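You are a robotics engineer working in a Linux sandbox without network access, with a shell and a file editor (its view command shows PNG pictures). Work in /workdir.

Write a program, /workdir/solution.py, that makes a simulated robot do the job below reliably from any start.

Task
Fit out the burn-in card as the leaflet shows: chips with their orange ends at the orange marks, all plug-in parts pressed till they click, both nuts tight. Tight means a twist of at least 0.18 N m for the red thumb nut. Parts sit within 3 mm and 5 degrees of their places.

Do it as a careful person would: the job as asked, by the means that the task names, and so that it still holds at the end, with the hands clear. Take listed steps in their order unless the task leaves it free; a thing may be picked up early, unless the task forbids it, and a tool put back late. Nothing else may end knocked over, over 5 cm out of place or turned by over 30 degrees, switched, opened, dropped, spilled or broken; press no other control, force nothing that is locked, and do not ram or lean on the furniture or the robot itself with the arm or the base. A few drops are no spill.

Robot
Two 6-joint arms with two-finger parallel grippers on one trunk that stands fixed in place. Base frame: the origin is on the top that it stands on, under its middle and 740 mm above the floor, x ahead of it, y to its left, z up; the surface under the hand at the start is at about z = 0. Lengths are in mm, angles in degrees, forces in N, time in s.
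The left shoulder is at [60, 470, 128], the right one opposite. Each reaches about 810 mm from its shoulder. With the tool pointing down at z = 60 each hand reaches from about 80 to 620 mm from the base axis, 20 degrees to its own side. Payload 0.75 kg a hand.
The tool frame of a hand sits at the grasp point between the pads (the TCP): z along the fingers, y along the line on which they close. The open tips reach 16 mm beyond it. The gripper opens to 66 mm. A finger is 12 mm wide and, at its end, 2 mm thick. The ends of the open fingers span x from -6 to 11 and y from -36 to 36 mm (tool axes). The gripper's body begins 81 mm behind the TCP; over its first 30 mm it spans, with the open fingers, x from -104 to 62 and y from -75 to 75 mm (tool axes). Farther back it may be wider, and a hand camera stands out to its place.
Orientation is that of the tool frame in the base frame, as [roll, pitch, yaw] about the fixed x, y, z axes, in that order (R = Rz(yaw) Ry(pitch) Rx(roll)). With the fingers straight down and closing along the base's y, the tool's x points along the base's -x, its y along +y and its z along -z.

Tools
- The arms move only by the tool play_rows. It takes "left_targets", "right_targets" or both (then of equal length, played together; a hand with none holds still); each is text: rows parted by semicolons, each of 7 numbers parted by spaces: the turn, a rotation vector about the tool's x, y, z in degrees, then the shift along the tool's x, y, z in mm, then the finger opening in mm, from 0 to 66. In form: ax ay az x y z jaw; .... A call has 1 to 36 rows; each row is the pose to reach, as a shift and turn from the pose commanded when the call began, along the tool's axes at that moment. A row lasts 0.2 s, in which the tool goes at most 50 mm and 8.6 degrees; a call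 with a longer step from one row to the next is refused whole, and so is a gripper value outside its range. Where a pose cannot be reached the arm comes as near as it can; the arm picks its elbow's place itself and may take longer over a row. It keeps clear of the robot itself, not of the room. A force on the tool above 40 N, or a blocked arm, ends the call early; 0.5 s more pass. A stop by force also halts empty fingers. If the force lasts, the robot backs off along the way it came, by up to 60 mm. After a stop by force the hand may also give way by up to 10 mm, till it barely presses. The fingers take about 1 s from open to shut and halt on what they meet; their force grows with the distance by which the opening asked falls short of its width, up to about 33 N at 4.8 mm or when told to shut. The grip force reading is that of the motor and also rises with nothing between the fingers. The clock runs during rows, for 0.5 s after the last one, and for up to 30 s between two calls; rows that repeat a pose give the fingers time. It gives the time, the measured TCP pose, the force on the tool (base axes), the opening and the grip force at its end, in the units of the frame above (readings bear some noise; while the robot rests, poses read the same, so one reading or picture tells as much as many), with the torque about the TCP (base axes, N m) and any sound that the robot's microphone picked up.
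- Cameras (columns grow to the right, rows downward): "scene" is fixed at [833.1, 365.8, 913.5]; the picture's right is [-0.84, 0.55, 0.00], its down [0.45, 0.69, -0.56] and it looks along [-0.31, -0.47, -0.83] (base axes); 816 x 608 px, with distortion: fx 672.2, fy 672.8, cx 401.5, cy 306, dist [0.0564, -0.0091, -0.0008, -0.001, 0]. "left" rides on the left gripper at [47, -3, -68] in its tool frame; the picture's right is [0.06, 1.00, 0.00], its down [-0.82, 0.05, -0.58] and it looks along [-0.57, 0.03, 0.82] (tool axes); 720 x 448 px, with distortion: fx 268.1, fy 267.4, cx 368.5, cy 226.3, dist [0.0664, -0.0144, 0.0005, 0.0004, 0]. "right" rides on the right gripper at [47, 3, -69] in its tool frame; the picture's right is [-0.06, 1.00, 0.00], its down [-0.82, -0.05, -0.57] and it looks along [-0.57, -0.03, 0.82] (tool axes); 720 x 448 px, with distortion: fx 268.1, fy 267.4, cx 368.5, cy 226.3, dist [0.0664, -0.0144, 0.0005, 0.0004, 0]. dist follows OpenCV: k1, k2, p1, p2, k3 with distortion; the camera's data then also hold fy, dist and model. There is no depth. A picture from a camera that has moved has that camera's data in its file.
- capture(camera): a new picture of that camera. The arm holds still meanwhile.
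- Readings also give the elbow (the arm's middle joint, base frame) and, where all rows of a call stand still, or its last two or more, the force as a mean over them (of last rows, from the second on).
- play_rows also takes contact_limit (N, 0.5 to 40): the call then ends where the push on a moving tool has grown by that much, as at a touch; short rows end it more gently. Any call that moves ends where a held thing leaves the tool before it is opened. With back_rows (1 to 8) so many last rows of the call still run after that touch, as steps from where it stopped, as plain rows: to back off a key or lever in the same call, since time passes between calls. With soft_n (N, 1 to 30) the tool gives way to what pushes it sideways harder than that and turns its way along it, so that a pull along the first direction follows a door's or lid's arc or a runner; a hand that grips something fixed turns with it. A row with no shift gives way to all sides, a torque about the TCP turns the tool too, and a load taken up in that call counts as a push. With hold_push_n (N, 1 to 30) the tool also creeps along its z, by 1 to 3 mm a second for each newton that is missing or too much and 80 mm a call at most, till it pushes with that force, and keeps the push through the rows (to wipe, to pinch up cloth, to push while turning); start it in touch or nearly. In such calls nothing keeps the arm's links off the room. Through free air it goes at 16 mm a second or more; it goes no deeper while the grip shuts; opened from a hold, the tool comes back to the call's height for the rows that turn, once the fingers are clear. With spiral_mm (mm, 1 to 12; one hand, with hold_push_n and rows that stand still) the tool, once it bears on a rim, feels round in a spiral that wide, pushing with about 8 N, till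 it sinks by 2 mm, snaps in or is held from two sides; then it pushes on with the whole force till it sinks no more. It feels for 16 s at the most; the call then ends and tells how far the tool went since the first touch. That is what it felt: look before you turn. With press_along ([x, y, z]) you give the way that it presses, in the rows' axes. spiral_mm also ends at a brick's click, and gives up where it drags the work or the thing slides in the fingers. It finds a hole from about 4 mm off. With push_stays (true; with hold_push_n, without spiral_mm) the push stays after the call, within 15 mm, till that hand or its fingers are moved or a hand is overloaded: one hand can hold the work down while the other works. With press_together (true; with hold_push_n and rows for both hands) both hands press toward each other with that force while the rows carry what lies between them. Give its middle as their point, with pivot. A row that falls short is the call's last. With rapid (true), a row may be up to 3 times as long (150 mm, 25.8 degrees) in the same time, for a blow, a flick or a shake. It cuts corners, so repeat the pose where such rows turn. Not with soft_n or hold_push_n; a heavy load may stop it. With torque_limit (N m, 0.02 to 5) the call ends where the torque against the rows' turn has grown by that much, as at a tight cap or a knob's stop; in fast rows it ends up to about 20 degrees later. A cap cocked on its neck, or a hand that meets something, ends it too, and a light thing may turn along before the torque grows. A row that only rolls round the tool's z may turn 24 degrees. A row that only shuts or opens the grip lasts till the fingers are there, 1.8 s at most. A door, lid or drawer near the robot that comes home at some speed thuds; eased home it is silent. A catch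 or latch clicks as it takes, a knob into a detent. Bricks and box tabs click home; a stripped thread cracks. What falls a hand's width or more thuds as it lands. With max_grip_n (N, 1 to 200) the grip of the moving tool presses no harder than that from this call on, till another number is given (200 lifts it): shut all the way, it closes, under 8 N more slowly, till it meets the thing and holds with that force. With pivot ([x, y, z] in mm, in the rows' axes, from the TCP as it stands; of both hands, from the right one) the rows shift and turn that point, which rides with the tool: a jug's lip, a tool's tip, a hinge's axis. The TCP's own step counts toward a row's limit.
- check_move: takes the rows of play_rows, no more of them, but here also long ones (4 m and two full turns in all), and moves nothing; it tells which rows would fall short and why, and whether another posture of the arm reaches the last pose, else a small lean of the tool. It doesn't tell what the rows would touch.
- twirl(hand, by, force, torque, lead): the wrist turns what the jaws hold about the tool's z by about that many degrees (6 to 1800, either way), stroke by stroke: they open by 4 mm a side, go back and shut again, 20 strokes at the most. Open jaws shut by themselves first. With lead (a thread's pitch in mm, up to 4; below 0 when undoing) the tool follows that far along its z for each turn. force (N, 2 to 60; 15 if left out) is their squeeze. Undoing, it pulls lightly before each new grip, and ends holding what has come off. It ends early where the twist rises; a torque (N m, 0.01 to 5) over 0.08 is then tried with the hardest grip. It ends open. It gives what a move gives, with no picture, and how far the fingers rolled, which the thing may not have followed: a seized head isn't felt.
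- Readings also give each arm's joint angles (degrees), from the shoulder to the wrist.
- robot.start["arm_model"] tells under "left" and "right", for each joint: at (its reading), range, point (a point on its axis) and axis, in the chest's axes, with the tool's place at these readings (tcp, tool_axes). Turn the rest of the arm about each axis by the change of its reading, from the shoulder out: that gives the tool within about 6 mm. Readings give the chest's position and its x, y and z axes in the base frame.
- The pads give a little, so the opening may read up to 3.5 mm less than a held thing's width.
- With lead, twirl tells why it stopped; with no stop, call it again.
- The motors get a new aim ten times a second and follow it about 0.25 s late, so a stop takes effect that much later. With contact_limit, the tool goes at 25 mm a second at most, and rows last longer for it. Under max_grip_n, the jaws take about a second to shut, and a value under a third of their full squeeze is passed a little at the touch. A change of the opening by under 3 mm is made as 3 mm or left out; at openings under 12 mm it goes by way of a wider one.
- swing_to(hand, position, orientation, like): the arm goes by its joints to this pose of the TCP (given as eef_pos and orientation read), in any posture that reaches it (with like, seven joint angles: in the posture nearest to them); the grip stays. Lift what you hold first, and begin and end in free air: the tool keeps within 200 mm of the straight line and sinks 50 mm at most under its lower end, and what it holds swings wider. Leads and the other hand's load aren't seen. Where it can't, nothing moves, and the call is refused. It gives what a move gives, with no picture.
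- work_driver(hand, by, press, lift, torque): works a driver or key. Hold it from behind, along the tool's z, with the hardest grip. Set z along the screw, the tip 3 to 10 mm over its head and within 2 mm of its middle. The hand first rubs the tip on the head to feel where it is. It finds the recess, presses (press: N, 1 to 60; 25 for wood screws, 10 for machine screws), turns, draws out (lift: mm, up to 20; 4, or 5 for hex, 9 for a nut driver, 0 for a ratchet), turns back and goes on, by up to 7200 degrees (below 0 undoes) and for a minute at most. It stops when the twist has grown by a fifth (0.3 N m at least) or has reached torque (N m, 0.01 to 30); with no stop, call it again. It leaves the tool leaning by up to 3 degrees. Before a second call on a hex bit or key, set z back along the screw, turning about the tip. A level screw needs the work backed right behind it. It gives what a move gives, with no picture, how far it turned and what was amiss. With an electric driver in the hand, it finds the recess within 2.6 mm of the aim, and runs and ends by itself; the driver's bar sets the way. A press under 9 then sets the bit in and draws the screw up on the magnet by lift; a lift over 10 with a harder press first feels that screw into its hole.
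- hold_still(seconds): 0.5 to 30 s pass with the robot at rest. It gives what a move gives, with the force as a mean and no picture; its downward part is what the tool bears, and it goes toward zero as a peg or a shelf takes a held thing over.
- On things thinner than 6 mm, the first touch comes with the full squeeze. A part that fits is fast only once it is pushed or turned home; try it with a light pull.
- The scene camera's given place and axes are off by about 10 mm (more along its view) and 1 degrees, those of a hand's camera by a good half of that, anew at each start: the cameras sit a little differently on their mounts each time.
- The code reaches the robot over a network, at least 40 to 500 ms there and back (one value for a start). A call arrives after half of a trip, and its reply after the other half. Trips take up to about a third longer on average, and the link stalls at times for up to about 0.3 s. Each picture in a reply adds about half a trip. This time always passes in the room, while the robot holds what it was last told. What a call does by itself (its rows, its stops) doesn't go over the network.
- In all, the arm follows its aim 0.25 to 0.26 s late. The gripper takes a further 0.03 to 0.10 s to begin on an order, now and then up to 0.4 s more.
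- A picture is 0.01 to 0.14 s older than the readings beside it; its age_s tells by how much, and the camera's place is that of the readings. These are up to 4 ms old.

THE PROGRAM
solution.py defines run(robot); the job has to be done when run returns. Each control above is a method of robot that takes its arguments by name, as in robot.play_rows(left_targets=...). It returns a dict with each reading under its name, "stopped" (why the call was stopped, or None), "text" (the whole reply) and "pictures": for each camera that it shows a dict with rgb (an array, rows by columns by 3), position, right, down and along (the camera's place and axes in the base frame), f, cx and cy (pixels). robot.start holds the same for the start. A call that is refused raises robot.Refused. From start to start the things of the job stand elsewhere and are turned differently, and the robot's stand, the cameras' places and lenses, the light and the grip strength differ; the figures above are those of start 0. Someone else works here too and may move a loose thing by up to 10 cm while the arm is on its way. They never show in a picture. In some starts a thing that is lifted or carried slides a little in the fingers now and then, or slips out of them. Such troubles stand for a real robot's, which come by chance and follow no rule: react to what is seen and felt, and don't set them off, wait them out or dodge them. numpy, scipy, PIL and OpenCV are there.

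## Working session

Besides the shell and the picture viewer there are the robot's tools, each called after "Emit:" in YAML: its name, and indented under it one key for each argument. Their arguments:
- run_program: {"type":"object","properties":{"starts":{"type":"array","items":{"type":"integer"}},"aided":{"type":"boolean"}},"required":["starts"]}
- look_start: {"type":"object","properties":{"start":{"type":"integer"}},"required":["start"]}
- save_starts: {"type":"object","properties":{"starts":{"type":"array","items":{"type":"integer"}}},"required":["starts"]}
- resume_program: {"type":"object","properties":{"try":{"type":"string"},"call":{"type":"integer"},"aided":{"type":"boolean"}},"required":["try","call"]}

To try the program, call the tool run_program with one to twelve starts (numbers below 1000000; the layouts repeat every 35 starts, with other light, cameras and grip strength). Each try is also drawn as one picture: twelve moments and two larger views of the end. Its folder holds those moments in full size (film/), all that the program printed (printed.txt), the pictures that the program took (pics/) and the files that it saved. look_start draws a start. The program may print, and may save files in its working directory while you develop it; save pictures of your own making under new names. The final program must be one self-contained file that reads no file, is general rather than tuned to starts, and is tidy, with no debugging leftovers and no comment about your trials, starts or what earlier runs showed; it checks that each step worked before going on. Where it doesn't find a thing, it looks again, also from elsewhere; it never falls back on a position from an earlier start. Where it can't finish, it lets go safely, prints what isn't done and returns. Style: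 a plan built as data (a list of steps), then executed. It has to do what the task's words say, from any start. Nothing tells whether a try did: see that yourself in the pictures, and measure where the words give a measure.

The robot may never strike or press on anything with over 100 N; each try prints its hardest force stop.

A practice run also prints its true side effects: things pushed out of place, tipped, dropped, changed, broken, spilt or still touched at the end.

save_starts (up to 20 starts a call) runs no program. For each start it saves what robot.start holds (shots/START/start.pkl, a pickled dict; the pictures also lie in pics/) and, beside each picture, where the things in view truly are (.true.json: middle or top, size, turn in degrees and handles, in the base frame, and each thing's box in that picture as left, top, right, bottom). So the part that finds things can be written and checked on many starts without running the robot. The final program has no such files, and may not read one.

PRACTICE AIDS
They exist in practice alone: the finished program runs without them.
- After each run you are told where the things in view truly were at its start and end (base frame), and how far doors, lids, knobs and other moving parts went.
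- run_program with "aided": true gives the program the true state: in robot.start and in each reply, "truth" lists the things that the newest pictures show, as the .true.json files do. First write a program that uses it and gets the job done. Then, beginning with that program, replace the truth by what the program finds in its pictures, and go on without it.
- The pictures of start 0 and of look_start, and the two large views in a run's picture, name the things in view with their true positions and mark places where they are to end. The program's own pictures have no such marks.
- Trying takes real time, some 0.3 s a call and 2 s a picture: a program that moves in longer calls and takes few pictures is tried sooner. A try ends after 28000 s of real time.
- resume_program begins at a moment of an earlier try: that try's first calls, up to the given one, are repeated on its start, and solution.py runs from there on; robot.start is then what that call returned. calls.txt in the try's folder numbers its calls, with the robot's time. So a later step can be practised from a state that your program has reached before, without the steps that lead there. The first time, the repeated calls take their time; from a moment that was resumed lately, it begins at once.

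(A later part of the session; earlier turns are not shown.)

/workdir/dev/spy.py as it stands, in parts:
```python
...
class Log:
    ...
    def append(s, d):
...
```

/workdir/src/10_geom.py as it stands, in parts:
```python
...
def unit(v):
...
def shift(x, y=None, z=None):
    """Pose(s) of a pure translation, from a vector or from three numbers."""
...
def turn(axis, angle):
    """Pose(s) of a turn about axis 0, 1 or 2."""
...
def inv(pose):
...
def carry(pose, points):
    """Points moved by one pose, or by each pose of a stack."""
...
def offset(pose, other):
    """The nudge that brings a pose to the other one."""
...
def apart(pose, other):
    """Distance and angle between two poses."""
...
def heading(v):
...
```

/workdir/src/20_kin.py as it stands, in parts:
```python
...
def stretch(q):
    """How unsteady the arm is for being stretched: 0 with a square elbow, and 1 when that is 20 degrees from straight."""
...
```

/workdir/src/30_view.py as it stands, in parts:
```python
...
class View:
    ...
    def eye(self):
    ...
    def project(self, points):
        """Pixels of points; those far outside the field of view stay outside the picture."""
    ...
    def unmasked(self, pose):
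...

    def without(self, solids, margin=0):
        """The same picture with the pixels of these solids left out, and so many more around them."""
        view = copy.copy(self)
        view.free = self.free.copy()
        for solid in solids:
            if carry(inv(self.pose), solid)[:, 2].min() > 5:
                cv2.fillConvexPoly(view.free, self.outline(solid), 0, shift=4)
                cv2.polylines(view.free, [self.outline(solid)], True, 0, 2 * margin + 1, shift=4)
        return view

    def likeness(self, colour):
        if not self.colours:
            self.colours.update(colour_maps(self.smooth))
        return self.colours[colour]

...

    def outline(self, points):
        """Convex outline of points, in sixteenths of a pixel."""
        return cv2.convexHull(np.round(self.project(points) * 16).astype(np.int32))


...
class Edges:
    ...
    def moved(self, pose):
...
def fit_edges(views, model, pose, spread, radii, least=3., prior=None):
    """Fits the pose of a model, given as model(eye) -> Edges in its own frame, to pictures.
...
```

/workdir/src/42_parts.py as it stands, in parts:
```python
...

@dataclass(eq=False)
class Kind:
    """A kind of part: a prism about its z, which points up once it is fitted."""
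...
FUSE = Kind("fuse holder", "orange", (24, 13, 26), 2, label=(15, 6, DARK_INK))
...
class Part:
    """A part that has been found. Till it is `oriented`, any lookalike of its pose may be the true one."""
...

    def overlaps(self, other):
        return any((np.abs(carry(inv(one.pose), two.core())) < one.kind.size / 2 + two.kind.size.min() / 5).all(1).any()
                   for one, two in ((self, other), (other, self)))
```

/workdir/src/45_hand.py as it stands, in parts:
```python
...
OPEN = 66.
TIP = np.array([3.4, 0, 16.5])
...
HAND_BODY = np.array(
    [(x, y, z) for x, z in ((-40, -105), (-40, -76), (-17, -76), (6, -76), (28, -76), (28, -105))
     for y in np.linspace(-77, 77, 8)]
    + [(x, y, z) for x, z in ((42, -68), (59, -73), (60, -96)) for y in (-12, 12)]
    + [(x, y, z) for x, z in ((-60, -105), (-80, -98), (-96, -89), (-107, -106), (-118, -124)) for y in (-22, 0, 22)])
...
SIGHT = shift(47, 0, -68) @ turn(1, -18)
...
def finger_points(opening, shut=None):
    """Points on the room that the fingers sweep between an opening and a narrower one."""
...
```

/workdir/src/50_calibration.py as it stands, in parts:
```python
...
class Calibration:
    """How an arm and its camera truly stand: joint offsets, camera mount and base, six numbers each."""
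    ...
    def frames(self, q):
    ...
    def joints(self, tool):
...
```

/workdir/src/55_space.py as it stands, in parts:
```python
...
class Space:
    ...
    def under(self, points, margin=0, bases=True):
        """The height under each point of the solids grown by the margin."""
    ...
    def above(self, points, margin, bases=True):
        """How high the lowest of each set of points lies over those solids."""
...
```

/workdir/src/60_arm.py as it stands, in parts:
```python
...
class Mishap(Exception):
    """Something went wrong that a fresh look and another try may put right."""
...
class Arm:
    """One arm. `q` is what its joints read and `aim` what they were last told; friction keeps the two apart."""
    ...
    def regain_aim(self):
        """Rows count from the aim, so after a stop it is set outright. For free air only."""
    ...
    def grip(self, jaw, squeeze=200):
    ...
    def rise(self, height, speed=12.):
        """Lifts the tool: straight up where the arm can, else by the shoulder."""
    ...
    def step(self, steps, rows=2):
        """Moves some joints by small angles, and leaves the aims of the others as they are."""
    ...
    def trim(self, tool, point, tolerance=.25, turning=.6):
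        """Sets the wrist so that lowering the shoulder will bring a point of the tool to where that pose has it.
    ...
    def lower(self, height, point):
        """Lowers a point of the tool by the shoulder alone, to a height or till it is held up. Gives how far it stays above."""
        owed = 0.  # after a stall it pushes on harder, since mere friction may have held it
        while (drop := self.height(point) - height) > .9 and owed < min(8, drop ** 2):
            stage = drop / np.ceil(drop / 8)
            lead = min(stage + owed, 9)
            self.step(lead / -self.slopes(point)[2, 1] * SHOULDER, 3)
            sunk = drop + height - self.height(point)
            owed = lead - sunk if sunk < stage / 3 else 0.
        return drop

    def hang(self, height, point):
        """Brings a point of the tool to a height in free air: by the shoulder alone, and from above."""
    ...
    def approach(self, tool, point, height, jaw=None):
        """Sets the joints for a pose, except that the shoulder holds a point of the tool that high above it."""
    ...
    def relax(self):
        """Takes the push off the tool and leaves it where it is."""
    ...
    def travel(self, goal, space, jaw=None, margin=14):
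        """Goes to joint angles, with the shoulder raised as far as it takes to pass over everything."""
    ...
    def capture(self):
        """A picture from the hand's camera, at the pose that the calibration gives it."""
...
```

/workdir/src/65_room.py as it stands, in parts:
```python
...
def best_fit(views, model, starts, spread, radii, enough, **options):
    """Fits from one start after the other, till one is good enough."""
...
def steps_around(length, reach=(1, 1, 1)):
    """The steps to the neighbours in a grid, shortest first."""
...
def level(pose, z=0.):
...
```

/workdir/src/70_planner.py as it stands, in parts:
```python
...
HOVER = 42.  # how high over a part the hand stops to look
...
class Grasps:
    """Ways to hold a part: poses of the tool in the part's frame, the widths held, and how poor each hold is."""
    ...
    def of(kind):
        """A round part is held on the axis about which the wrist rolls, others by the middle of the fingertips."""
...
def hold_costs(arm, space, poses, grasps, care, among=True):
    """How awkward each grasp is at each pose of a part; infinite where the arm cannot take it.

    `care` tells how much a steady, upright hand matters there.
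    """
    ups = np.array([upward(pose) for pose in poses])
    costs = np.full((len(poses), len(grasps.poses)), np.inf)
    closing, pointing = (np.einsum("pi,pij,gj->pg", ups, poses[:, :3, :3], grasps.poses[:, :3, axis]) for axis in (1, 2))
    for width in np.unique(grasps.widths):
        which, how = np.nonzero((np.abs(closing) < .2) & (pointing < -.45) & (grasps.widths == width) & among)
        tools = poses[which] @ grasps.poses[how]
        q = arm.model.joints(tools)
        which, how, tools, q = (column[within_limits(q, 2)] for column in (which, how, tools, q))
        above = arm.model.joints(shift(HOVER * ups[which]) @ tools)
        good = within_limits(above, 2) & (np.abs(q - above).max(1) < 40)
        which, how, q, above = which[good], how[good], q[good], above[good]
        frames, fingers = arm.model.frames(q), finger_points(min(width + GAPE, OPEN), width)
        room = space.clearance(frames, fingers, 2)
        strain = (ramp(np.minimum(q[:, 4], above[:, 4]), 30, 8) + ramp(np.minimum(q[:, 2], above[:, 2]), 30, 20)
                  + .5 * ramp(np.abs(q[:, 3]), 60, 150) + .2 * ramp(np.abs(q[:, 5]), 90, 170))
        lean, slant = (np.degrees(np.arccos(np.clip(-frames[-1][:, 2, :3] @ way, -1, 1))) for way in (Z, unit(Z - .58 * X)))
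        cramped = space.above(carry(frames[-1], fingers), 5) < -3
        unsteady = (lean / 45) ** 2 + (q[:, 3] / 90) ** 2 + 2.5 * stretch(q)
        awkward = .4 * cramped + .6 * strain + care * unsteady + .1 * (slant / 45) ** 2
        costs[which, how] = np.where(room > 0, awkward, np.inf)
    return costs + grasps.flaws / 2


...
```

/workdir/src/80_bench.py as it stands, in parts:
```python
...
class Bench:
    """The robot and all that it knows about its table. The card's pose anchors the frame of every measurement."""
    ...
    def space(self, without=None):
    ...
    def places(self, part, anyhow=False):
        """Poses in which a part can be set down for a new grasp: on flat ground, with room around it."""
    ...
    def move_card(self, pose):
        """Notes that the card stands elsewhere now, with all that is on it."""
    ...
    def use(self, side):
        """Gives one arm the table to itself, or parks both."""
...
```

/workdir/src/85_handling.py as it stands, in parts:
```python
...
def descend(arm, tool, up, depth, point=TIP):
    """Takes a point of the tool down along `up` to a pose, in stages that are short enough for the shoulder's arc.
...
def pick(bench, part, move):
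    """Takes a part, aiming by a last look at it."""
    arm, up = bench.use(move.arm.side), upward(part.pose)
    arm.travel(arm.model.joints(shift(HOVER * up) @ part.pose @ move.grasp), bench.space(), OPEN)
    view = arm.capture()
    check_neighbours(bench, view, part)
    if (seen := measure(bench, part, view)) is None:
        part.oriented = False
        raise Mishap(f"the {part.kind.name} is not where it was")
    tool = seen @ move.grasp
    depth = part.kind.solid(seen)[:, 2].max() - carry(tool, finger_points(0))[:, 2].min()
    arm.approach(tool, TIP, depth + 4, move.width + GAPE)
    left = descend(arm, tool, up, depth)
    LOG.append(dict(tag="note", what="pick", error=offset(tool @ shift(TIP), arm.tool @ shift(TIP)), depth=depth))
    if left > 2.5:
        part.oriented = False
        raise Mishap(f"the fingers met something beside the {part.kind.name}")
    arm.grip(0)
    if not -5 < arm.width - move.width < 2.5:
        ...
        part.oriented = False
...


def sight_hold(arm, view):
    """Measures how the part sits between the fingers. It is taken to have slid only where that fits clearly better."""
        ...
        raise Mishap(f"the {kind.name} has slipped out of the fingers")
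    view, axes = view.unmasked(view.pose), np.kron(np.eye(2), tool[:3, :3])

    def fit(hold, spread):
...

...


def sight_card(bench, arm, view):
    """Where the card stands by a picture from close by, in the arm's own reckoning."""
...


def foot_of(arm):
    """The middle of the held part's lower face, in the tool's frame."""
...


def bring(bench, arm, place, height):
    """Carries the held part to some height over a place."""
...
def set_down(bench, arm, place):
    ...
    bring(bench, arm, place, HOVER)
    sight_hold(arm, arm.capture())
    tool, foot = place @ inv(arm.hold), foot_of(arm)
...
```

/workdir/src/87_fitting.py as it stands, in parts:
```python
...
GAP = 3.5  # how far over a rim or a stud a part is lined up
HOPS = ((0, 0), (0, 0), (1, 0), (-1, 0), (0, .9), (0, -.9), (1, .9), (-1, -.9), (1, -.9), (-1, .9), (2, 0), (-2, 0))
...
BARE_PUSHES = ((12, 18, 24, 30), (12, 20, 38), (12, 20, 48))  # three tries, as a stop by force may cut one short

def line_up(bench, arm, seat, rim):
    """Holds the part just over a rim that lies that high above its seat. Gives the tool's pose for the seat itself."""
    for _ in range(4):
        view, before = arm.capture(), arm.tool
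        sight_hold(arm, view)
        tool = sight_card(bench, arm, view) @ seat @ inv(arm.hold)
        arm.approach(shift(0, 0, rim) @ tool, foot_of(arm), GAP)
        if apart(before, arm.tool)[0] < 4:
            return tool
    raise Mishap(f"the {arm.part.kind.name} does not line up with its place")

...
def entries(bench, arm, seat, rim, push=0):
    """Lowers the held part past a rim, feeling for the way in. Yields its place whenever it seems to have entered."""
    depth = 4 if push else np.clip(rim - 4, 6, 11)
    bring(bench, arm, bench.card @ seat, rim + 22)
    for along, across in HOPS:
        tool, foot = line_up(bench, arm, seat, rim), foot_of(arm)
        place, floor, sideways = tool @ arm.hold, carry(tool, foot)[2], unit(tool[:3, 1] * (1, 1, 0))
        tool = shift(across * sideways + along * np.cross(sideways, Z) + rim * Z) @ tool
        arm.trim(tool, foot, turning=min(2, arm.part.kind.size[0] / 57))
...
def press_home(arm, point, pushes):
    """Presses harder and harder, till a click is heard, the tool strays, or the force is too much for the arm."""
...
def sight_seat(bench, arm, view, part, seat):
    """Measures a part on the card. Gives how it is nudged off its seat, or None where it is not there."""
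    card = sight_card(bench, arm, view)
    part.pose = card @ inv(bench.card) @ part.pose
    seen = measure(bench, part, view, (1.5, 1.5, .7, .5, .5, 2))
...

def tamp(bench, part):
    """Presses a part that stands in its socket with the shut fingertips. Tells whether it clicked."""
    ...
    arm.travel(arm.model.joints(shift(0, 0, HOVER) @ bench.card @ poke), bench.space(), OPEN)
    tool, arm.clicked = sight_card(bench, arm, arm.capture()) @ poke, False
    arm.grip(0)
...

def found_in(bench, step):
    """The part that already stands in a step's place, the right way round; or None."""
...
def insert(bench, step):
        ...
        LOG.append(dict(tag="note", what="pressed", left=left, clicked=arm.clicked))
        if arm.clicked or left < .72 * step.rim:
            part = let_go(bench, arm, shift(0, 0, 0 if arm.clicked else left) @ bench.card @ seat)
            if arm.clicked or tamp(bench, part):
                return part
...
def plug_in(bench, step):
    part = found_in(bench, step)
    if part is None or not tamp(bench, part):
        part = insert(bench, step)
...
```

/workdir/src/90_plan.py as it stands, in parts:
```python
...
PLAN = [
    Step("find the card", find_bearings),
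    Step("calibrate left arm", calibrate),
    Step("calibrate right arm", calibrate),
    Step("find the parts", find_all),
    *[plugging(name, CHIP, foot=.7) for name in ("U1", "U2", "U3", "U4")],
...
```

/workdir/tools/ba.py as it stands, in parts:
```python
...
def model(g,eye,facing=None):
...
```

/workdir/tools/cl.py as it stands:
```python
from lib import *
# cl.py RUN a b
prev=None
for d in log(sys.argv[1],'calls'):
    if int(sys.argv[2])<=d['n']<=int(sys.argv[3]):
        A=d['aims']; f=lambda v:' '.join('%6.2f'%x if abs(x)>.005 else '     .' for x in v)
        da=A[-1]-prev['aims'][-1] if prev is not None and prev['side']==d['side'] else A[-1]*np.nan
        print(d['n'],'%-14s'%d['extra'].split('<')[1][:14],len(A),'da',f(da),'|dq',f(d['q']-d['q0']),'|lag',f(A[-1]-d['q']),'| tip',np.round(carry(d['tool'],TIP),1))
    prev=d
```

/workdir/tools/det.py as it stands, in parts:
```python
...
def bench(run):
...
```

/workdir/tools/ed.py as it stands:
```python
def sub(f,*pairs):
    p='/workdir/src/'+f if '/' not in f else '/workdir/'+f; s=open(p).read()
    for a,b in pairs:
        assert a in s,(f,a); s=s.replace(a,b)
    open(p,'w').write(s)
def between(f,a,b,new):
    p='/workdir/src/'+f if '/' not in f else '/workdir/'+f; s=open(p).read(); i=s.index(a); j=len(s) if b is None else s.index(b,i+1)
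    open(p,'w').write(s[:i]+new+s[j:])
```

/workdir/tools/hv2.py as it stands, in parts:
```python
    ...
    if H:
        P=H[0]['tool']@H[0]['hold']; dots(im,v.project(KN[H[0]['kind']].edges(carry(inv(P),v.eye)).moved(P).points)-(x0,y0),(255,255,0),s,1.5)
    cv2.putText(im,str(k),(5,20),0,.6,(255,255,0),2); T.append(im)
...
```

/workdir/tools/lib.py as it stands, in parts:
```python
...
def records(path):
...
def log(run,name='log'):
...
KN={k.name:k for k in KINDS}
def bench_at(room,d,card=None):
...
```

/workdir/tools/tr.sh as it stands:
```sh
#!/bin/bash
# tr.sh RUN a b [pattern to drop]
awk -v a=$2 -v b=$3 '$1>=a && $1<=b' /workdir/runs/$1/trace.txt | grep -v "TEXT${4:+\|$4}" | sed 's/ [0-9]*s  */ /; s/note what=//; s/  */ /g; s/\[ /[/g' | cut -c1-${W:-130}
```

```bash
cd /workdir/tools && grep -h "leant" ../runs/02*/trace.txt | cut -c1-150; grep -l "leant" ../runs/02*/trace.txt; cat > near.py <<'E'
from lib import *
# near.py RUN n : what is under the hand's parts at a call
run,n=sys.argv[1],int(sys.argv[2]); L=log(run); room=[d for d in L if d.get('tag')=='room'][0]
V=[d for d in L if d.get('tag')=='view' and d['n']<=n][-1]; C=[d for d in L if d.get('tag')=='cardfit' and d['n']<=n][-1]['pose']
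c=[d for d in log(run,'calls') if d['n']<=n][-1]; T=c['tool']; b=bench_at(room,V,level(C))
print('q',c['q'],'lean %.0f'%np.degrees(np.arccos(-T[2,2])),'force',c['force'],'w',c['width'], 'tip',carry(inv(C),carry(T,TIP)),'z',(inv(C)@T)[:3,2],'x',(inv(C)@T)[:3,0])
for p in b.parts:
    if p.site:
        s=carry(inv(T),p.kind.rims.moved(p.pose).points); H=np.vstack([HAND_BODY,finger_points(c['width'])])
        D=np.linalg.norm(s[:,None]-H,axis=2); i,j=np.unravel_index(D.argmin(),D.shape)
        if D.min()<22: print(p.site,'part point in tool',s[i],'hand',H[j],'%.1f'%D.min())
sp=b.space(); P=carry(T,HAND_BODY); h=P[:,2]-sp.under(P); k=np.argsort(h)[:3]; print([(HAND_BODY[i],round(h[i],1)) for i in k])
E
python near.py 024_start2 1035; python near.py 024_start16 2042; python near.py 024_start16 2118; python near.py 024_start13 1968; python cl.py 024_start13 1950 1969
```

```text
1867 2882s TEXT play_rows ['the left wrist leant on something, up to 6 N']
../runs/024_start8/trace.txt
q [  38.19   35.85   91.59   90.99   44.35 -115.83] lean 67 force [-4.3 -1.5 18.7] w 26.8 tip [ 6.86 28.96 66.7 ] z [ 0.    0.92 -0.4 ] x [ 0.   -0.4  -0.92]
the top of U1 part point in tool [ 40.83  40.94 -61.66] hand [ 28.   42.4 -60. ] 13.0
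the top of U2 part point in tool [ 33.72  41.36 -42.34] hand [ 25.   42.4 -47. ] 9.9
the top of U3 part point in tool [16.28 42.61 -2.65] hand [13.  26.4 -8. ] 17.4
the studs part point in tool [ 34.65  52.33 -70.79] hand [ 28.  55. -76.] 8.9
S1 part point in tool [  36.49   59.64 -114.34] hand [  28.   55. -105.] 13.5
R1 part point in tool [ 56.78  12.78 -74.06] hand [ 59.  12. -73.] 2.6
R2 part point in tool [ 33.51 -10.57 -19.8 ] hand [ 17.  -13.4 -25. ] 17.5
[(array([ 59.,  12., -73.]), np.float64(-2.4)), (array([ 59., -12., -73.]), np.float64(-2.4)), (array([ 28.,  55., -76.]), np.float64(8.1))]
q [ 31.57  52.13  50.09  40.83  62.47 -76.32] lean 43 force [-0.1 -1.8 11.7] w 22.9 tip [64.21 34.01 43.81] z [-0.01  0.68 -0.73] x [-0.   -0.73 -0.68]
R2 part point in tool [ 36.02  42.5  -26.59] hand [ 20.    35.45 -35.  ] 19.4
R3 part point in tool [13.08 42.32  0.33] hand [13.   24.45 -8.  ] 19.7
F2 part point in tool [ 71.62   6.82 -58.1 ] hand [ 59.  12. -73.] 20.2
J1 part point in tool [ 24.69   8.61 -13.56] hand [ 15.    11.45 -16.  ] 10.4
[(array([ 59.,  12., -73.]), np.float64(38.2)), (array([ 42.,  12., -68.]), np.float64(46.2)), (array([ 59., -12., -73.]), np.float64(46.5))]
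q [ 31.25  51.44  51.41  43.91  61.32 -78.67] lean 46 force [-18.3 -11.8   9.2] w 22.9 tip [64.83 36.98 50.37] z [-0.    0.72 -0.7 ] x [ 0.   -0.7  -0.72]
R3 part point in tool [14.43 43.14  1.63] hand [13.   24.45 -8.  ] 21.1
J1 part point in tool [ 30.2    9.38 -11.99] hand [ 15.    11.45 -16.  ] 15.9
[(array([ 59., -12., -73.]), np.float64(48.8)), (array([ 59.,  12., -73.]), np.float64(48.9)), (array([ 42., -12., -68.]), np.float64(57.5))]
q [ 25.17  43.17  70.39  59.49  56.5  -95.68] lean 54 force [12.3  6.9 -5.2] w 22.9 tip [64.7  -9.02 56.66] z [ 0.   0.8 -0.6] x [ 0.01 -0.6  -0.8 ]
R2 part point in tool [18.63 40.94  1.91] hand [13.   24.45 -8.  ] 20.0
F1 part point in tool [ 68.52  -4.51 -61.94] hand [ 59. -12. -73.] 16.4
F2 part point in tool [29.59 -4.75 -9.07] hand [ 15.   -11.45 -16.  ] 17.5
[(array([ 59.,  12., -73.]), np.float64(41.3)), (array([ 59., -12., -73.]), np.float64(41.5)), (array([ 42.,  12., -68.]), np.float64(52.1))]
1950 drop_follow    2 da   0.32   0.47   2.33   1.03  -2.06  -2.28 |dq   0.30   0.31   1.78   1.10  -2.11  -2.02 |lag   0.26  -0.82  -0.11   0.27  -0.06  -0.17 | tip [547.8 -85.5  52. ]
1951 drop_follow    2 da   0.10  -2.23  -0.96  -0.51  -0.04   0.43 |dq   0.15  -0.51  -0.08  -0.47  -0.37   0.07 |lag   0.21  -2.53  -1.00   0.23   0.27   0.18 | tip [549.2 -84.8  56.9]
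1952 step           3 da      .   2.52      .      .      .      . |dq  -0.01   0.36  -0.01   0.17  -0.13  -0.10 |lag   0.22  -0.37  -0.99   0.06   0.40   0.28 | tip [549.4 -84.7  53.7]
1953 step           2 da      .   0.32      .      .      .      . |dq   0.04   0.56  -0.12  -0.35   0.03   0.44 |lag   0.18  -0.61  -0.87   0.41   0.38  -0.16 | tip [548.9 -85.3  47.7]
1955 drop_follow    3 da  -2.58  -2.38   5.18  12.56  -0.47 -11.44 |dq  -2.27  -0.35   4.03  12.33  -0.05 -11.42 |lag  -0.13  -2.64   0.27   0.63  -0.04  -0.18 | tip [549.6 -85.8  55.6]
1956 step           2 da      .   2.63      .      .      .      . |dq      .   0.71   0.58   0.54  -0.09  -0.36 |lag  -0.13  -0.73  -0.30   0.09   0.05   0.18 | tip [547.  -86.3  46. ]
1957 step           2 da      .  -2.42      .      .      .      . |dq  -0.02  -0.73  -0.02  -0.13  -0.02   0.16 |lag  -0.10  -2.41  -0.28   0.22   0.08   0.02 | tip [548.2 -86.3  53.5]
1958 step           2 da      .   2.10      .      .      .      . |dq      .   0.62  -0.05  -0.09   0.08  -0.05 |lag  -0.10  -0.93  -0.23   0.31      .   0.07 | tip [547.3 -86.7  47.1]
1959 step           2 da      .  -1.92      .      .      .      . |dq   0.01  -0.15   0.02  -0.16  -0.15   0.18 |lag  -0.11  -2.71  -0.25   0.47   0.14  -0.11 | tip [547.8 -86.9  48.1]
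1960 step           2 da      .  -0.30      .      .      .      . |dq  -0.01  -0.37   0.06   0.07   0.05   0.05 |lag  -0.09  -2.64  -0.31   0.40   0.09  -0.17 | tip [548.  -86.8  51.7]
1961 step           2 da      .   2.16      .      .      .      . |dq      .   0.70  -0.29   0.06   0.28  -0.02 |lag  -0.09  -1.18  -0.02   0.34  -0.19  -0.15 | tip [547.2 -86.5  46.4]
1962 step           2 da      .  -1.95      .      .      .      . |dq      .  -0.02  -0.04  -0.04      .   0.25 |lag  -0.09  -3.11   0.02   0.38  -0.19  -0.40 | tip [547.4 -86.5  46.8]
1963 step           2 da      .  -0.40      .      .      .      . |dq  -0.01  -0.88      .   0.04  -0.04  -0.38 |lag  -0.07  -2.63   0.02   0.34  -0.15  -0.02 | tip [548.8 -86.   56.1]
1965 drop_follow    2 da   0.98   2.03  -1.88  -2.18  -0.22   2.30 |dq   0.66   0.10  -1.02  -1.89  -0.33   2.08 |lag   0.25  -0.70  -0.84   0.04  -0.04   0.20 | tip [548.8 -82.5  56.4]
1966 step           3 da      .   0.66      .      .      .      . |dq   0.10   0.72  -0.06  -0.01  -0.11  -0.02 |lag   0.15  -0.76  -0.78   0.06   0.07   0.22 | tip [547.9 -82.   49.2]
1968 drop_follow    2 da  -1.22  -2.88   2.41   2.79   0.90  -2.85 |dq  -0.89  -1.21   1.74   2.17   0.46  -2.14 |lag  -0.17  -2.43  -0.12   0.67   0.51  -0.49 | tip [547.6 -87.7  56.7]
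1969 step           3 da      .   2.42      .      .      .      . |dq      .   0.73   0.26   0.48   0.19  -0.67 |lag  -0.18  -0.74  -0.38   0.19   0.32   0.18 | tip [545.1 -87.6  48.9]
```

```bash
cd /workdir/tools && ./tr.sh 024_start16 1990 2040; ./tr.sh 024_start16 2043 2108; ./tr.sh 024_start2 960 1021; python - <<'E'
from lib import *
for run,a,b in (('024_start16',2015,2120),):
    print([d['n'] for d in log(run) if d.get('tag')=='hold' and a<d['n']<b])
E
```

```text
1990 pick error=[1.1 0.9 0.8 0.1 -1.2 0.1] depth=9.8
1994 hold [-0.3 0.2 1. 0.1 0.4 -0.1] [-0.3 0.2 1. 0.1 1.6 -0.1] [(20, 26), (20, 26)]
1994 card [-0.2 0.8 -0. 0.1 -0. -0.1] 42 47
1999 hold [-1.4 0.2 -0.2 0.1 0.4 0. ] [-1.4 0.2 -0.1 0.1 1.2 -0. ] [(22, 26), (22, 26)]
1999 card [-0.6 0.2 -0. 0. -0. -0.3] 18 23
2005 line hop=(0, 0) error=[-0.1 0.9 2.1 0.1 -0. 0.1]
2007 touch below=-0.9 error=[-0. 0.8 0.9 0. -0.2 0.4]
2009 hold [0.5 0.2 -0.4 0.1 -0. -0. ] [-7.6 0.2 -9.1 -0.1 -3.8 0.2] [(10, 26), (20, 26)]
2009 touch below=1.1 corner=-10.1 error=[0. 0.6 -1.1 0.2 -0.1 0.2] clicked=False
2015 hold [-0.1 -0. 0.2 -0.1 -0.1 0.1] [11.4 0.5 -11. -0.1 -6.3 0.3] [(14, 26), (17, 26)]
2015 card [-0.3 0.4 -0.1 0.2 -0.1 -0.2] 20 25
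2025 hold [0.3 0. 0.4 -0. -0.1 0. ] [9.8 -0.8 -1.1 -0.2 25.1 0.1] [(11, 26), (15, 26)]
2025 card [-0.3 0.7 -0.3 0.4 0.2 0.1] 22 33
2040 line hop=(0, 0) error=[-0.1 -0. 8.9 0.8 0.6 0.2]
2046 hold [-0.2 0. 0. -0.1 -0.1 0.1] [7.7 0.1 9.2 0.2 7.9 -0.3] [(9, 26), (23, 26)]
2048 hold [-0. -0.1 0. 0.1 -0.3 -0.1] [-0.1 -0.2 0.3 -0.2 -1.1 0.1] [(20, 26), (20, 26)]
2058 down error=[0.5 -1.4 1.7 -0. -0.3 -0.1] left=1.7
2061 == shorting plug at J2
2065 refit shorti n2 m0.88 tilt2 [407.3 -323.7 15.3] moved 1
2065 label kind=shorting plug sharpness=[0.8 0.6 0. 0.6] contrast=[11. 0. 0. 0.]
2065 move shorting plug [407.3 -323.7 14.3] z [1. -0. -0.] right w24 [0. 0. 0.] 45>45 c2.4 final
2079 pick error=[1.8 0.4 -0.9 -0. -1.2 0.1] depth=9.8
2083 hold [-0.3 0.2 0.9 0.2 0.2 -0.2] [-0.3 0.3 0.9 0.2 0.8 -0.2] [(22, 26), (22, 26)]
2083 card [-0.3 0.6 0. 0.1 -0.1 -0.1] 43 45
2087 hold [-1. 0.2 -0.4 0.1 -0.7 -0. ] [-1.4 0.3 1.2 0.2 6.8 -0.1] [(18, 26), (20, 26)]
2087 card [-0.3 1. -0.1 0.4 0.1 0.1] 19 25
2096 line hop=(0, 0) error=[0.2 0.2 4.6 0.4 0.4 -0.1]
2098 touch below=-3.9 error=[0.2 0.7 3.9 0.5 0.4 -0.3]
2100 hold [0.7 0.2 1.3 0. -0.2 -0.2] [-4.1 0.2 0.4 0.2 22.6 -0.2] [(15, 26), (19, 26)]
2100 touch below=-1.7 corner=0.6 error=[-0.2 0.4 1.7 0.9 1. -0.5] clicked=False
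2108 hold [-0.3 0.1 -2.1 -0. -1. 0.1] [3.7 0.2 4.8 0.1 6.8 0.1] [(16, 26), (22, 26)]
2108 card [0. 0.7 -0.1 0.3 0.1 0.1] 23 27
962 refit white n2 m0.63 tilt5 [223.5 -304.1 9. ] moved 1
962 label kind=white load module sharpness=[-0.3 -0. 0.6 0.9] contrast=[0. 1. 0. 24.]
962 move white load module [223.6 -304.1 10.3] z [-0.3 0.9 0.1] right w28 [-0. -6. 0.] 6>0 c3.3 [376. -284. 16.8]
978 pick error=[1.7 1.2 0.8 0.6 -0.8 -0.8] depth=16.5
982 hold [0.1 0.5 0.9 0.9 -0.5 -0.8] [0.1 0.5 1.1 0.5 -0.6 -0.7] [(31, 44), (32, 43)]
987 down error=[0.1 0.6 -0.8 0.1 -0. -0.2] left=-0.8
992 refit white n1 m1.03 tilt1 [376.5 -283.7 16.7] moved 1
992 move white load module [376.5 -283.7 16.8] z [0.9 0.5 -0. ] right w28 [0. -3. 6.] 45>45 c2.1 final
1003 pick error=[0.8 -0.1 0.2 0.6 -0.3 -0. ] depth=15.4
1007 hold [1.1 0.1 2.5 0.2 0.1 -0.3] [1.9 0.1 3.1 0. 3.8 -0. ] [(20, 35), (23, 28)]
1007 card [0.2 0.6 -1. 0.2 -0.1 -0.3] 74 93
1010 hold [-0.5 0.1 1. 0.1 0.4 -0.2] [3.8 0. 1.5 0. 22.6 -0. ] [(14, 28), (24, 28)]
1010 card [0.7 1.1 -0.8 0.3 -0.1 -0.2] 57 77
1020 hold [-0.9 -0. -0.1 0.1 -0.1 -0.2] [-0.3 -0.5 -8.2 0. -1.7 -0.6] [(16, 28), (17, 28)]
1020 card [0.9 0.6 -0.8 0.4 -0. -0.3] 20 31
[2025, 2046, 2048, 2083, 2087, 2100, 2108]
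```

```bash
cd /workdir/tools && sed -i 's|(255,255,0),s,1.5)$|(255,255,0),s,1.5); P=H[0]["tool"]@H[0]["slid"]; dots(im,v.project(KN[H[0]["kind"]].edges(carry(inv(P),v.eye)).moved(P).points)-(x0,y0),(0,255,255),s,1.5)|' hv2.py && python hv2.py 024_start16 1994,1999,2009,2015,2025,2046,2087,2100,2108 3 290 110 450 240 3 && cp ../view/a.png ../view/b.png && python hv2.py 024_start2 1007,1010,1020 3 270 80 470 240 2.4
```

```text
(no output)
```

View /workdir/view/b.png

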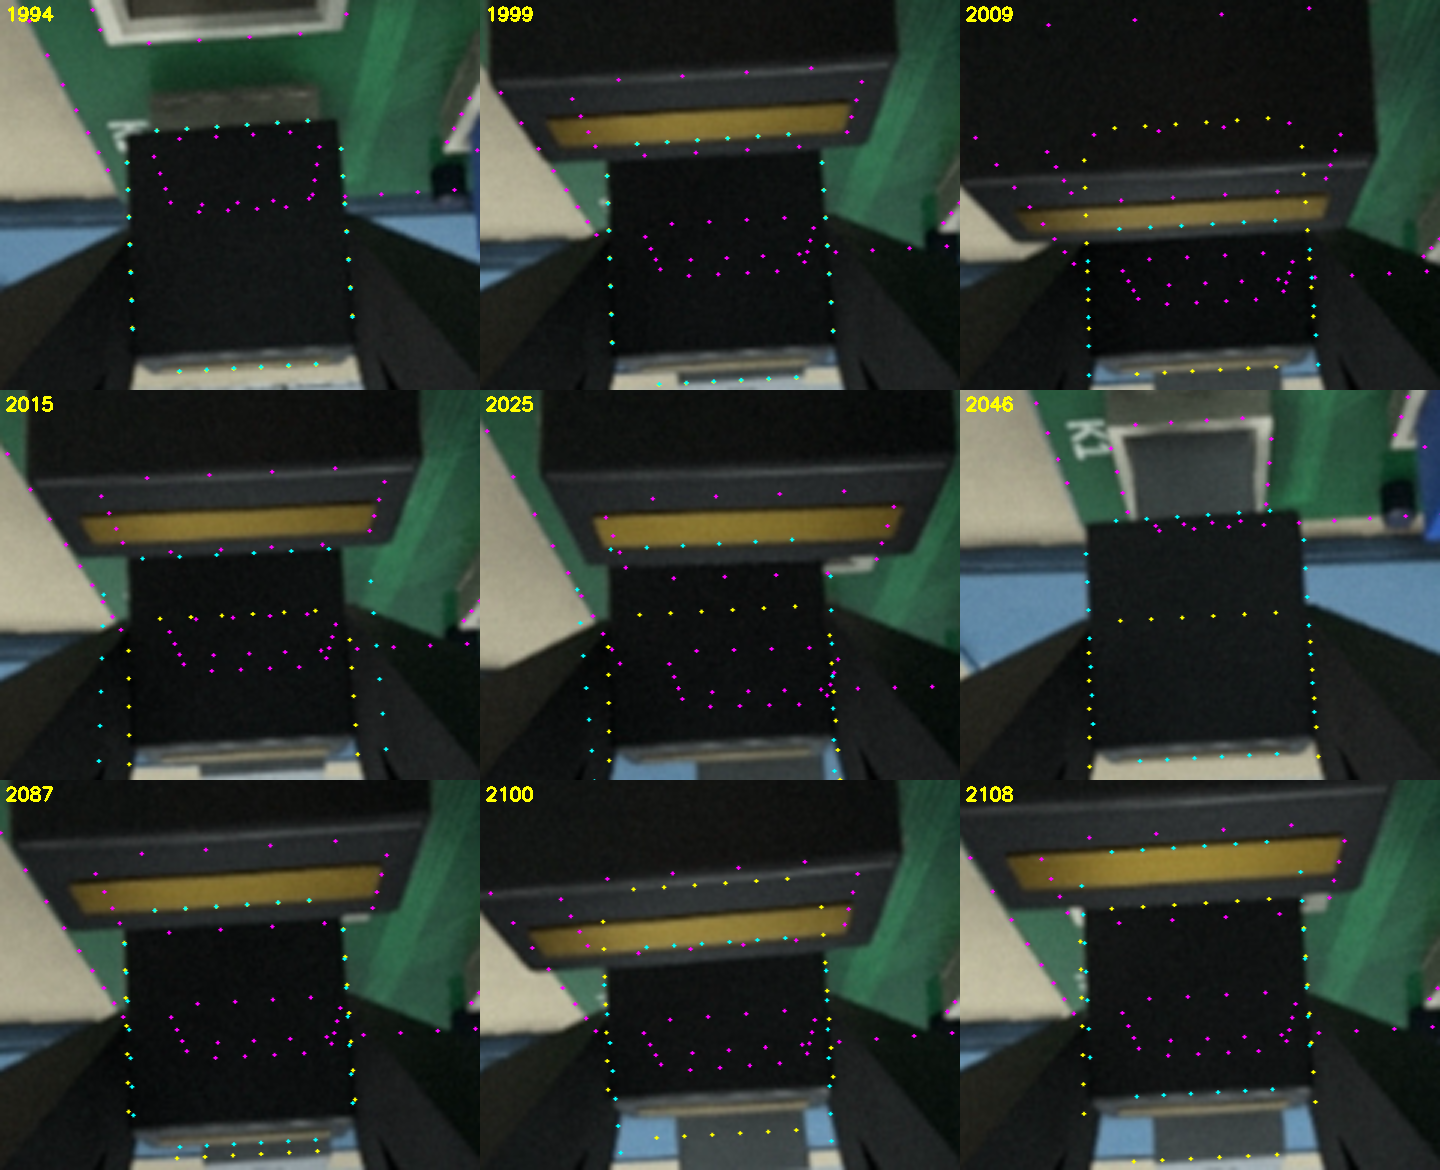

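View /workdir/view/a.png

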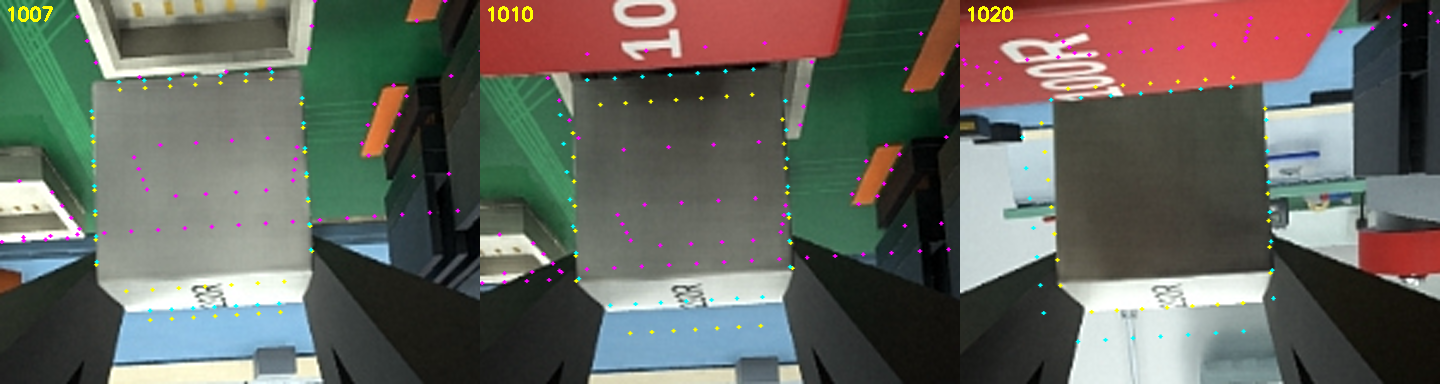

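```bash
cd /workdir/tools && python - <<'E'
from ed import *
sub('60_arm.py',
 ("            lead = min(stage + owed, 9)\n","            lead = np.clip(stage + owed, .5, 9)\n"),
 ("            owed = lead - sunk if sunk < stage / 3 else 0.\n","            owed = lead - sunk if sunk < stage / 3 else min(lead - sunk, 0)\n"),
 ("        owed = 0.  # after a stall it pushes on harder, since mere friction may have held it\n","        owed = 0.  # after a stall it pushes on harder, since mere friction may have held it; after an overshoot, less\n"))
between('30_view.py','    def without(self, solids, margin=0):','    def likeness(self','''    def without(self, solids, margin=0):
        """The same picture with the pixels of these solids left out, and so many more around them."""
        view = copy.copy(self)
        view.free = self.free.copy()
        for solid in solids:
            if (outline := self.outline(solid)) is not None:
                cv2.fillConvexPoly(view.free, outline, 0, shift=4)
                cv2.polylines(view.free, [outline], True, 0, 2 * margin + 1, shift=4)
        return view

''')
between('30_view.py','    def outline(self, points):','@dataclass\nclass Edges','''    def outline(self, solid):
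        """The outline of as much of a solid as lies before the camera, in sixteenths of a pixel; or None."""
        depths = carry(inv(self.pose), solid)[:, 2] - 10
        ahead = depths > 0
        shares = depths[ahead, None] / (depths[ahead, None] - depths[~ahead])
        cuts = solid[ahead, None] + shares[..., None] * (solid[~ahead] - solid[ahead, None])
        points = np.vstack([solid[ahead], cuts.reshape(-1, 3)])
        return cv2.convexHull(np.round(self.project(points) * 16).astype(np.int32)) if ahead.any() else None


''')
sub('85_handling.py',
 ('''    left = descend(arm, tool, up, depth)
    LOG''','''    left = descend(arm, tool, up, depth)
    if left < -1.5:
        arm.hang(carry(tool, TIP)[2], TIP)
    LOG'''),
 ('def sight_hold(arm, view):','def sight_hold(bench, arm, view):'),
 ('''    view, axes = view.unmasked(view.pose), np.kron(np.eye(2), tool[:3, :3])
''','''    part = Part(kind, tool @ arm.hold)
    view = view.unmasked(view.pose).without([other.solid() for other in bench.parts if other.may_hide(part, view.eye)], 4)
    axes = np.kron(np.eye(2), tool[:3, :3])
'''),
 ('sight_hold(arm, arm.capture())','sight_hold(bench, arm, arm.capture())'))
between('85_handling.py','def sight_card(bench, arm, view):','def foot_of(arm):','''def sight_card(bench, arm, view, card):
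    """Where the card stands by a picture from close by, in the arm's own reckoning; as it was last known, if it is hidden."""
    solids = [part.solid() for part in bench.parts] + ([arm.part.kind.solid(arm.tool @ arm.hold)] if arm.part else [])
    views = [view.without(solids)]
    fit = fit_edges(views, card_edges, card, [1.5, 1.5, 1.5, .3, .3, .4], (7, 5, 3, 2, 2))
    if fit.seen < 16:
        return card
    if fit.share < .55:
        starts = [card @ shift(x, y, 0) @ turn(2, yaw / 3) for x, y, yaw in steps_around(7, (2, 2, 1))]
        fit = best_fit(views, card_edges, starts, [6, 6, 1.5, .3, .3, 2], (10, 7, 5, 3, 2, 2), .65)
    LOG.append(dict(tag="cardfit", pose=fit.pose, hits=fit.hits, seen=fit.seen))
    if fit.share < .5 or fit.hits < 8:
        bench.card_lost = True
        raise Mishap("the card is not where it was")
    if (np.array(apart(level(fit.pose), bench.card)) > (3.5, 1)).any():
        bench.move_card(fit.pose)
    return fit.pose


''')
sub('42_parts.py',('''    def overlaps(self, other):''','''    def may_hide(self, other, eye):
        nearer = np.linalg.norm(self.pose[:3, 3] - eye) < np.linalg.norm(other.pose[:3, 3] - eye)
        return nearer and self.solid()[:, 2].max() > other.solid()[:, 2].min() + 4

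    def overlaps(self, other):'''))
sub('88_nuts.py',('sight_card(bench, arm, arm.capture())','sight_card(bench, arm, arm.capture(), bench.card)'))
sub('87_fitting.py',
 ('''def line_up(bench, arm, seat, rim):
    """Holds the part just over a rim that lies that high above its seat. Gives the tool's pose for the seat itself."""
    for _ in range(4):
        view, before = arm.capture(), arm.tool
        sight_hold(arm, view)
        tool = sight_card(bench, arm, view) @ seat @ inv(arm.hold)
        arm.approach(shift(0, 0, rim) @ tool, foot_of(arm), GAP)
        if apart(before, arm.tool)[0] < 4:
            return tool
''','''def line_up(bench, arm, card, seat, rim):
    """Holds the part just over a rim that lies that high above its seat. Gives the card's pose as it was last seen."""
    for _ in range(5):
        view, before = arm.capture(), arm.tool
        sight_hold(bench, arm, view)
        card = sight_card(bench, arm, view, card)
        arm.approach(shift(0, 0, rim) @ card @ seat @ inv(arm.hold), foot_of(arm), GAP)
        if apart(before, arm.tool)[0] < 4:
            return card
'''),
 ('''    depth = 4 if push else np.clip(rim - 4, 6, 11)
    bring(bench, arm, bench.card @ seat, rim + 22)
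    for along, across in HOPS:
        tool, foot = line_up(bench, arm, seat, rim), foot_of(arm)
        place, floor, sideways = tool @ arm.hold, carry(tool, foot)[2], unit(tool[:3, 1] * (1, 1, 0))
''','''    card, depth = bench.card, 4 if push else np.clip(rim - 4, 6, 11)
    bring(bench, arm, card @ seat, rim + 22)
    for along, across in HOPS:
        card = line_up(bench, arm, card, seat, rim)
        place, tool, foot = card @ seat, card @ seat @ inv(arm.hold), foot_of(arm)
        floor, sideways = carry(tool, foot)[2], unit(tool[:3, 1] * (1, 1, 0))
'''),
 ('sight_hold(arm, arm.capture())','sight_hold(bench, arm, arm.capture())'),
 ('    card = sight_card(bench, arm, view)\n','    card = sight_card(bench, arm, view, bench.card)\n'),
 ('left < .72 * step.rim','left < min(4.5, step.rim - 1.5)'))
between('87_fitting.py','def tamp(bench, part):','def found_in(bench, step):','''def tamp(bench, part, seat):
    """Presses a part that stands in its socket with the shut fingertips. Tells whether it is home.

    A click between two calls goes unheard, so a part that is fully down and bears the hardest push is home, too.
    """
    pokes, arms = Grasps.pokes(part.kind), list(bench.arms.values())
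    costs = np.array([hold_costs(arm, bench.space(part), part.pose[None], pokes, 2.)[0] for arm in arms])
    which, how = np.unravel_index(costs.argmin(), costs.shape)
    arm, poke = bench.use(arms[which].side), inv(bench.card) @ part.pose @ pokes.poses[how]
    arm.travel(arm.model.joints(shift(0, 0, HOVER) @ bench.card @ poke), bench.space(), OPEN)
    tool, arm.clicked, down = sight_card(bench, arm, arm.capture(), bench.card) @ poke, False, False
    arm.grip(0)
    for pushes in BARE_PUSHES:
        arm.approach(tool, TIP, 6)
        arm.trim(tool, TIP, .5)
        left = arm.lower(carry(tool, TIP)[2] - 5, TIP) - 5
        LOG.append(dict(tag="note", what="tamp", left=left, over=left + offset(bench.card @ seat, part.pose)[2], lean=np.degrees(np.arccos(-tool[2, 2]))))
        if standing := -3.5 < left < 4:
            down |= abs(left + offset(bench.card @ seat, part.pose)[2]) < 1.3
            press_home(arm, TIP, pushes)
        arm.relax()
        if arm.clicked or not standing:
            break
        arm.rise(12, 8)
        arm.regain_aim()
    with contextlib.suppress(Mishap):
        arm.rise(HOVER, 8)
    return arm.clicked or down


''')
sub('87_fitting.py',('arm.clicked or tamp(bench, part):','arm.clicked or tamp(bench, part, seat):'),('not tamp(bench, part):','not tamp(bench, part, step.seat):'))
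sub('70_planner.py',
 ('''        unsteady = (lean / 45) ** 2 + (q[:, 3] / 90) ** 2 + 2.5 * stretch(q)
''','''        middles, eyes = poses[which, :3, 3], carry(frames[-1], SIGHT[:3, 3])
        hidden = space.above(middles[:, None] + np.linspace(.2, 1, 9)[:, None] * (eyes - middles)[:, None], 2) < 0
        unsteady = (lean / 45) ** 2 + (q[:, 3] / 90) ** 2 + 2.5 * stretch(q) + .6 * hidden
'''))
E
cat ../src/10_geom.py | sed -n 1,90p; ./tr.sh 024_start18 1800 1862 | grep -v "hold\|label"
```

```text
# ---------------------------------------------------------------- geometry

X, Y, Z = np.eye(3)
CORNERS = np.array(list(itertools.product((-.5, .5), repeat=3)))


def unit(v):
    return v / np.maximum(np.linalg.norm(v, axis=-1, keepdims=True), 1e-12)


def shift(x, y=None, z=None):
    """Pose(s) of a pure translation, from a vector or from three numbers."""
    v = np.asarray(x if y is None else (x, y, z), float)
    pose = np.zeros(v.shape[:-1] + (4, 4)) + np.eye(4)
    pose[..., :3, 3] = v
    return pose


def turn(axis, angle):
    """Pose(s) of a turn about axis 0, 1 or 2."""
    a = np.radians(np.asarray(angle, float))
    i, j = (axis + 1) % 3, (axis + 2) % 3
    pose = np.zeros(a.shape + (4, 4)) + np.eye(4)
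    pose[..., i, i] = pose[..., j, j] = np.cos(a)
    pose[..., j, i] = np.sin(a)
    pose[..., i, j] = -np.sin(a)
    return pose


def twist(v):
    """Pose(s) from a shift and a rotation vector, six numbers each."""
    v = np.asarray(v, float)
    pose = shift(v[..., :3])
    pose[..., :3, :3] = Rotation.from_rotvec(v[..., 3:].reshape(-1, 3), degrees=True).as_matrix().reshape(v.shape[:-1] + (3, 3))
    return pose


def untwist(pose):
    turned = Rotation.from_matrix(pose[..., :3, :3]).as_rotvec(degrees=True)
    return np.concatenate([pose[..., :3, 3], turned], -1)


def frame(x, y, z, origin=(0, 0, 0)):
    pose = shift(origin)
    pose[:3, :3] = Rotation.from_matrix(np.column_stack([x, y, z])).as_matrix()
    return pose


def inv(pose):
    out = np.zeros(pose.shape) + np.eye(4)
    out[..., :3, :3] = np.swapaxes(pose[..., :3, :3], -1, -2)
    out[..., :3, 3] = -(out[..., :3, :3] @ pose[..., :3, 3:])[..., 0]
    return out


def carry(pose, points):
    """Points moved by one pose, or by each pose of a stack."""
    points = np.asarray(points, float)
    if pose.ndim == 2:
        return points @ pose[:3, :3].T + pose[:3, 3]
    return points @ np.swapaxes(pose[..., :3, :3], -1, -2) + pose[..., None, :3, 3]


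def nudge(pose, v):
    """The pose(s) shifted, and turned about their own origin, along the base axes."""
    out = twist(v) @ pose
    out[..., :3, 3] = pose[..., :3, 3] + np.asarray(v)[..., :3]
    return out


def offset(pose, other):
    """The nudge that brings a pose to the other one."""
    v = untwist(other @ inv(pose))
    v[..., :3] = other[..., :3, 3] - pose[..., :3, 3]
    return v


def apart(pose, other):
    """Distance and angle between two poses."""
    v = offset(pose, other)
    return np.linalg.norm(v[..., :3], axis=-1), np.linalg.norm(v[..., 3:], axis=-1)


def heading(v):
    return np.degrees(np.arctan2(v[..., 1], v[..., 0]))

1805 pick error=[0.6 0.6 -1.2 0.1 -0.5 -0.1] depth=15.3
1809 card [-1. 0.7 -0.2 0.1 -0.1 -0.2] 46 53
1812 card [-0.8 0.2 -0.3 0.3 0.3 0. ] 38 53
1816 line hop=(0, 0) error=[0.2 0.2 2.4 0.3 0. -0.1]
1819 touch below=1.1 error=[-0. 0.5 -1.1 0.4 0.4 -0. ]
1821 touch below=3.2 corner=3.0 error=[-0.1 0.6 -3.2 0.5 0.4 -0.2] clicked=False
1822 press force=14 strayed=[-0. 0.1 -3.7] read=[-2.4 -0.4 18.3] clicked=True
1822 pressed left=0.5 clicked=True
1830 refit fuse h n2 m0.71 tilt0 [591.6 323.8 14.3] moved 1
1836 refit fuse h n2 m0.69 tilt0 [595.9 362.7 14.6] moved 0
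1840 refit fuse h n1 m0.56 tilt1 [596. 362.4 13.9] moved 0
1842 refit fuse h n2 m0.73 tilt1 [595.9 362.6 14.3] moved 0
1848 pick error=[-0.6 0.1 -0.4 -0.1 0. -0.1] depth=9.3
1859 down error=[-1. 0.1 -0.9 0.4 0.3 0. ] left=-0.9
1862 == recover
```

```bash
cd /workdir/tools && cat >> lib.py <<'E'
def restore(run,n):
    s=[s for _,s in records(f'/workdir/runs/{run}/states.pkl') if s['n']<=n][-1]; part=lambda p: p and Part(KN[p[0]],*p[1:])
    b=Bench.__new__(Bench); vars(b).update(s['bench'],robot=None,parts=[part(p) for p in s['parts']],arms={})
    for side,d in s['arms'].items():
        a=b.arms[side]=Arm.__new__(Arm); a.model=Calibration.__new__(Calibration); vars(a.model).update(d['model']); vars(a).update(d['rest'],robot=None,part=part(d['part']))
    b.active=b.arms.get(s['active']); return b
STEP={s.name:s for s in PLAN}
E
cat > f1.py <<'E'
from lib import *
b=restore('024_start18',1863); print(b.card[:3,3],heading(b.card[:3,0]))
st=STEP['F1']; G=Grasps.of(FUSE); goals=b.card@st.seat@FUSE.equals
for p in b.parts: print(p.kind.name,p.site,carry(inv(b.card),p.pose[:3,3]))
for p in b.parts:
    if p.kind is FUSE:
        for a in b.arms.values():
            c=hold_costs(a,b.space(p),goals,G,1.); s=hold_costs(a,b.space(p),p.pose@FUSE.equals,G,.25)
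            print(a.side,'goal',np.isfinite(c).sum(),c.min(),'start',np.isfinite(s).sum(),s.min())
print(len(b.places(p)),np.unique(b.places(p)[:,:3,3].round()[:,:2],axis=0))
E
python f1.py
```

```text
[468.44 -78.96   0.  ] -0.42720395565389835
shorting plug None [126.77 334.98  15.01]
shorting plug None [ 72.31 411.31  14.54]
fuse holder None [120.14 403.76  14.33]
relay None [115.88 284.45  18.83]
chip U1 [-55.  -75.   30.6]
chip U2 [-55.  -25.   30.6]
chip U3 [-55.   25.   30.6]
chip U4 [-55.   75.   30.6]
heat sink the top of U1 [-54.89 -74.21  47.46]
heat sink the top of U2 [-55.65 -24.98  47.02]
heat sink the top of U3 [-55.01  25.7   47.35]
heat sink the top of U4 [-54.67  75.46  46.86]
clamp bar None [-133.73   -3.4     5.  ]
thumb nut S1 [ -54.87 -117.77   81.87]
thumb nut S2 [-55.11 118.22  81.  ]
yellow load module R1 [  8. -75.  39.]
red load module R2 [  8. -25.  39.]
white load module R3 [ 8. 25. 39.]
blue load module R4 [ 8. 75. 39.]
fuse holder None [-180.9   324.68    6.33]Traceback (most recent call last):
  File "/workdir/tools/f1.py", line 8, in <module>
    c=hold_costs(a,b.space(p),goals,G,1.); s=hold_costs(a,b.space(p),p.pose@FUSE.equals,G,.25)
  File "/workdir/src/70_planner.py", line 83, in hold_costs
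    hidden = space.above(middles[:, None] + np.linspace(.2, 1, 9)[:, None] * (eyes - middles)[:, None], 2) < 0
                                            ~~~~~~~~~~~~~~~~~~~~~~~~~~~~~~~^~~~~~~~~~~~~~~~~~~~~~~~~~~
ValueError: operands could not be broadcast together with shapes (9,1) (0,1,0,3) 
```

```bash
cd /workdir/tools && python - <<'E'
from ed import *
sub('70_planner.py',('carry(frames[-1], SIGHT[:3, 3])','(frames[-1] @ SIGHT)[:, :3, 3]'))
E
python f1.py | tail -20
```

```text
720 [[ 248. -393.]
 [ 248. -319.]
 [ 248.  191.]
 [ 248.  303.]
 [ 291.  247.]
 [ 308. -356.]
 [ 315.   76.]
 [ 317. -242.]
 [ 395. -298.]
 [ 397. -368.]
 [ 422.  145.]
 [ 422.  285.]
 [ 423.  215.]
 [ 465. -295.]
 [ 493.  145.]
 [ 493.  285.]
 [ 494.  215.]
 [ 535. -292.]
 [ 564.  145.]
 [ 587.   69.]]
```

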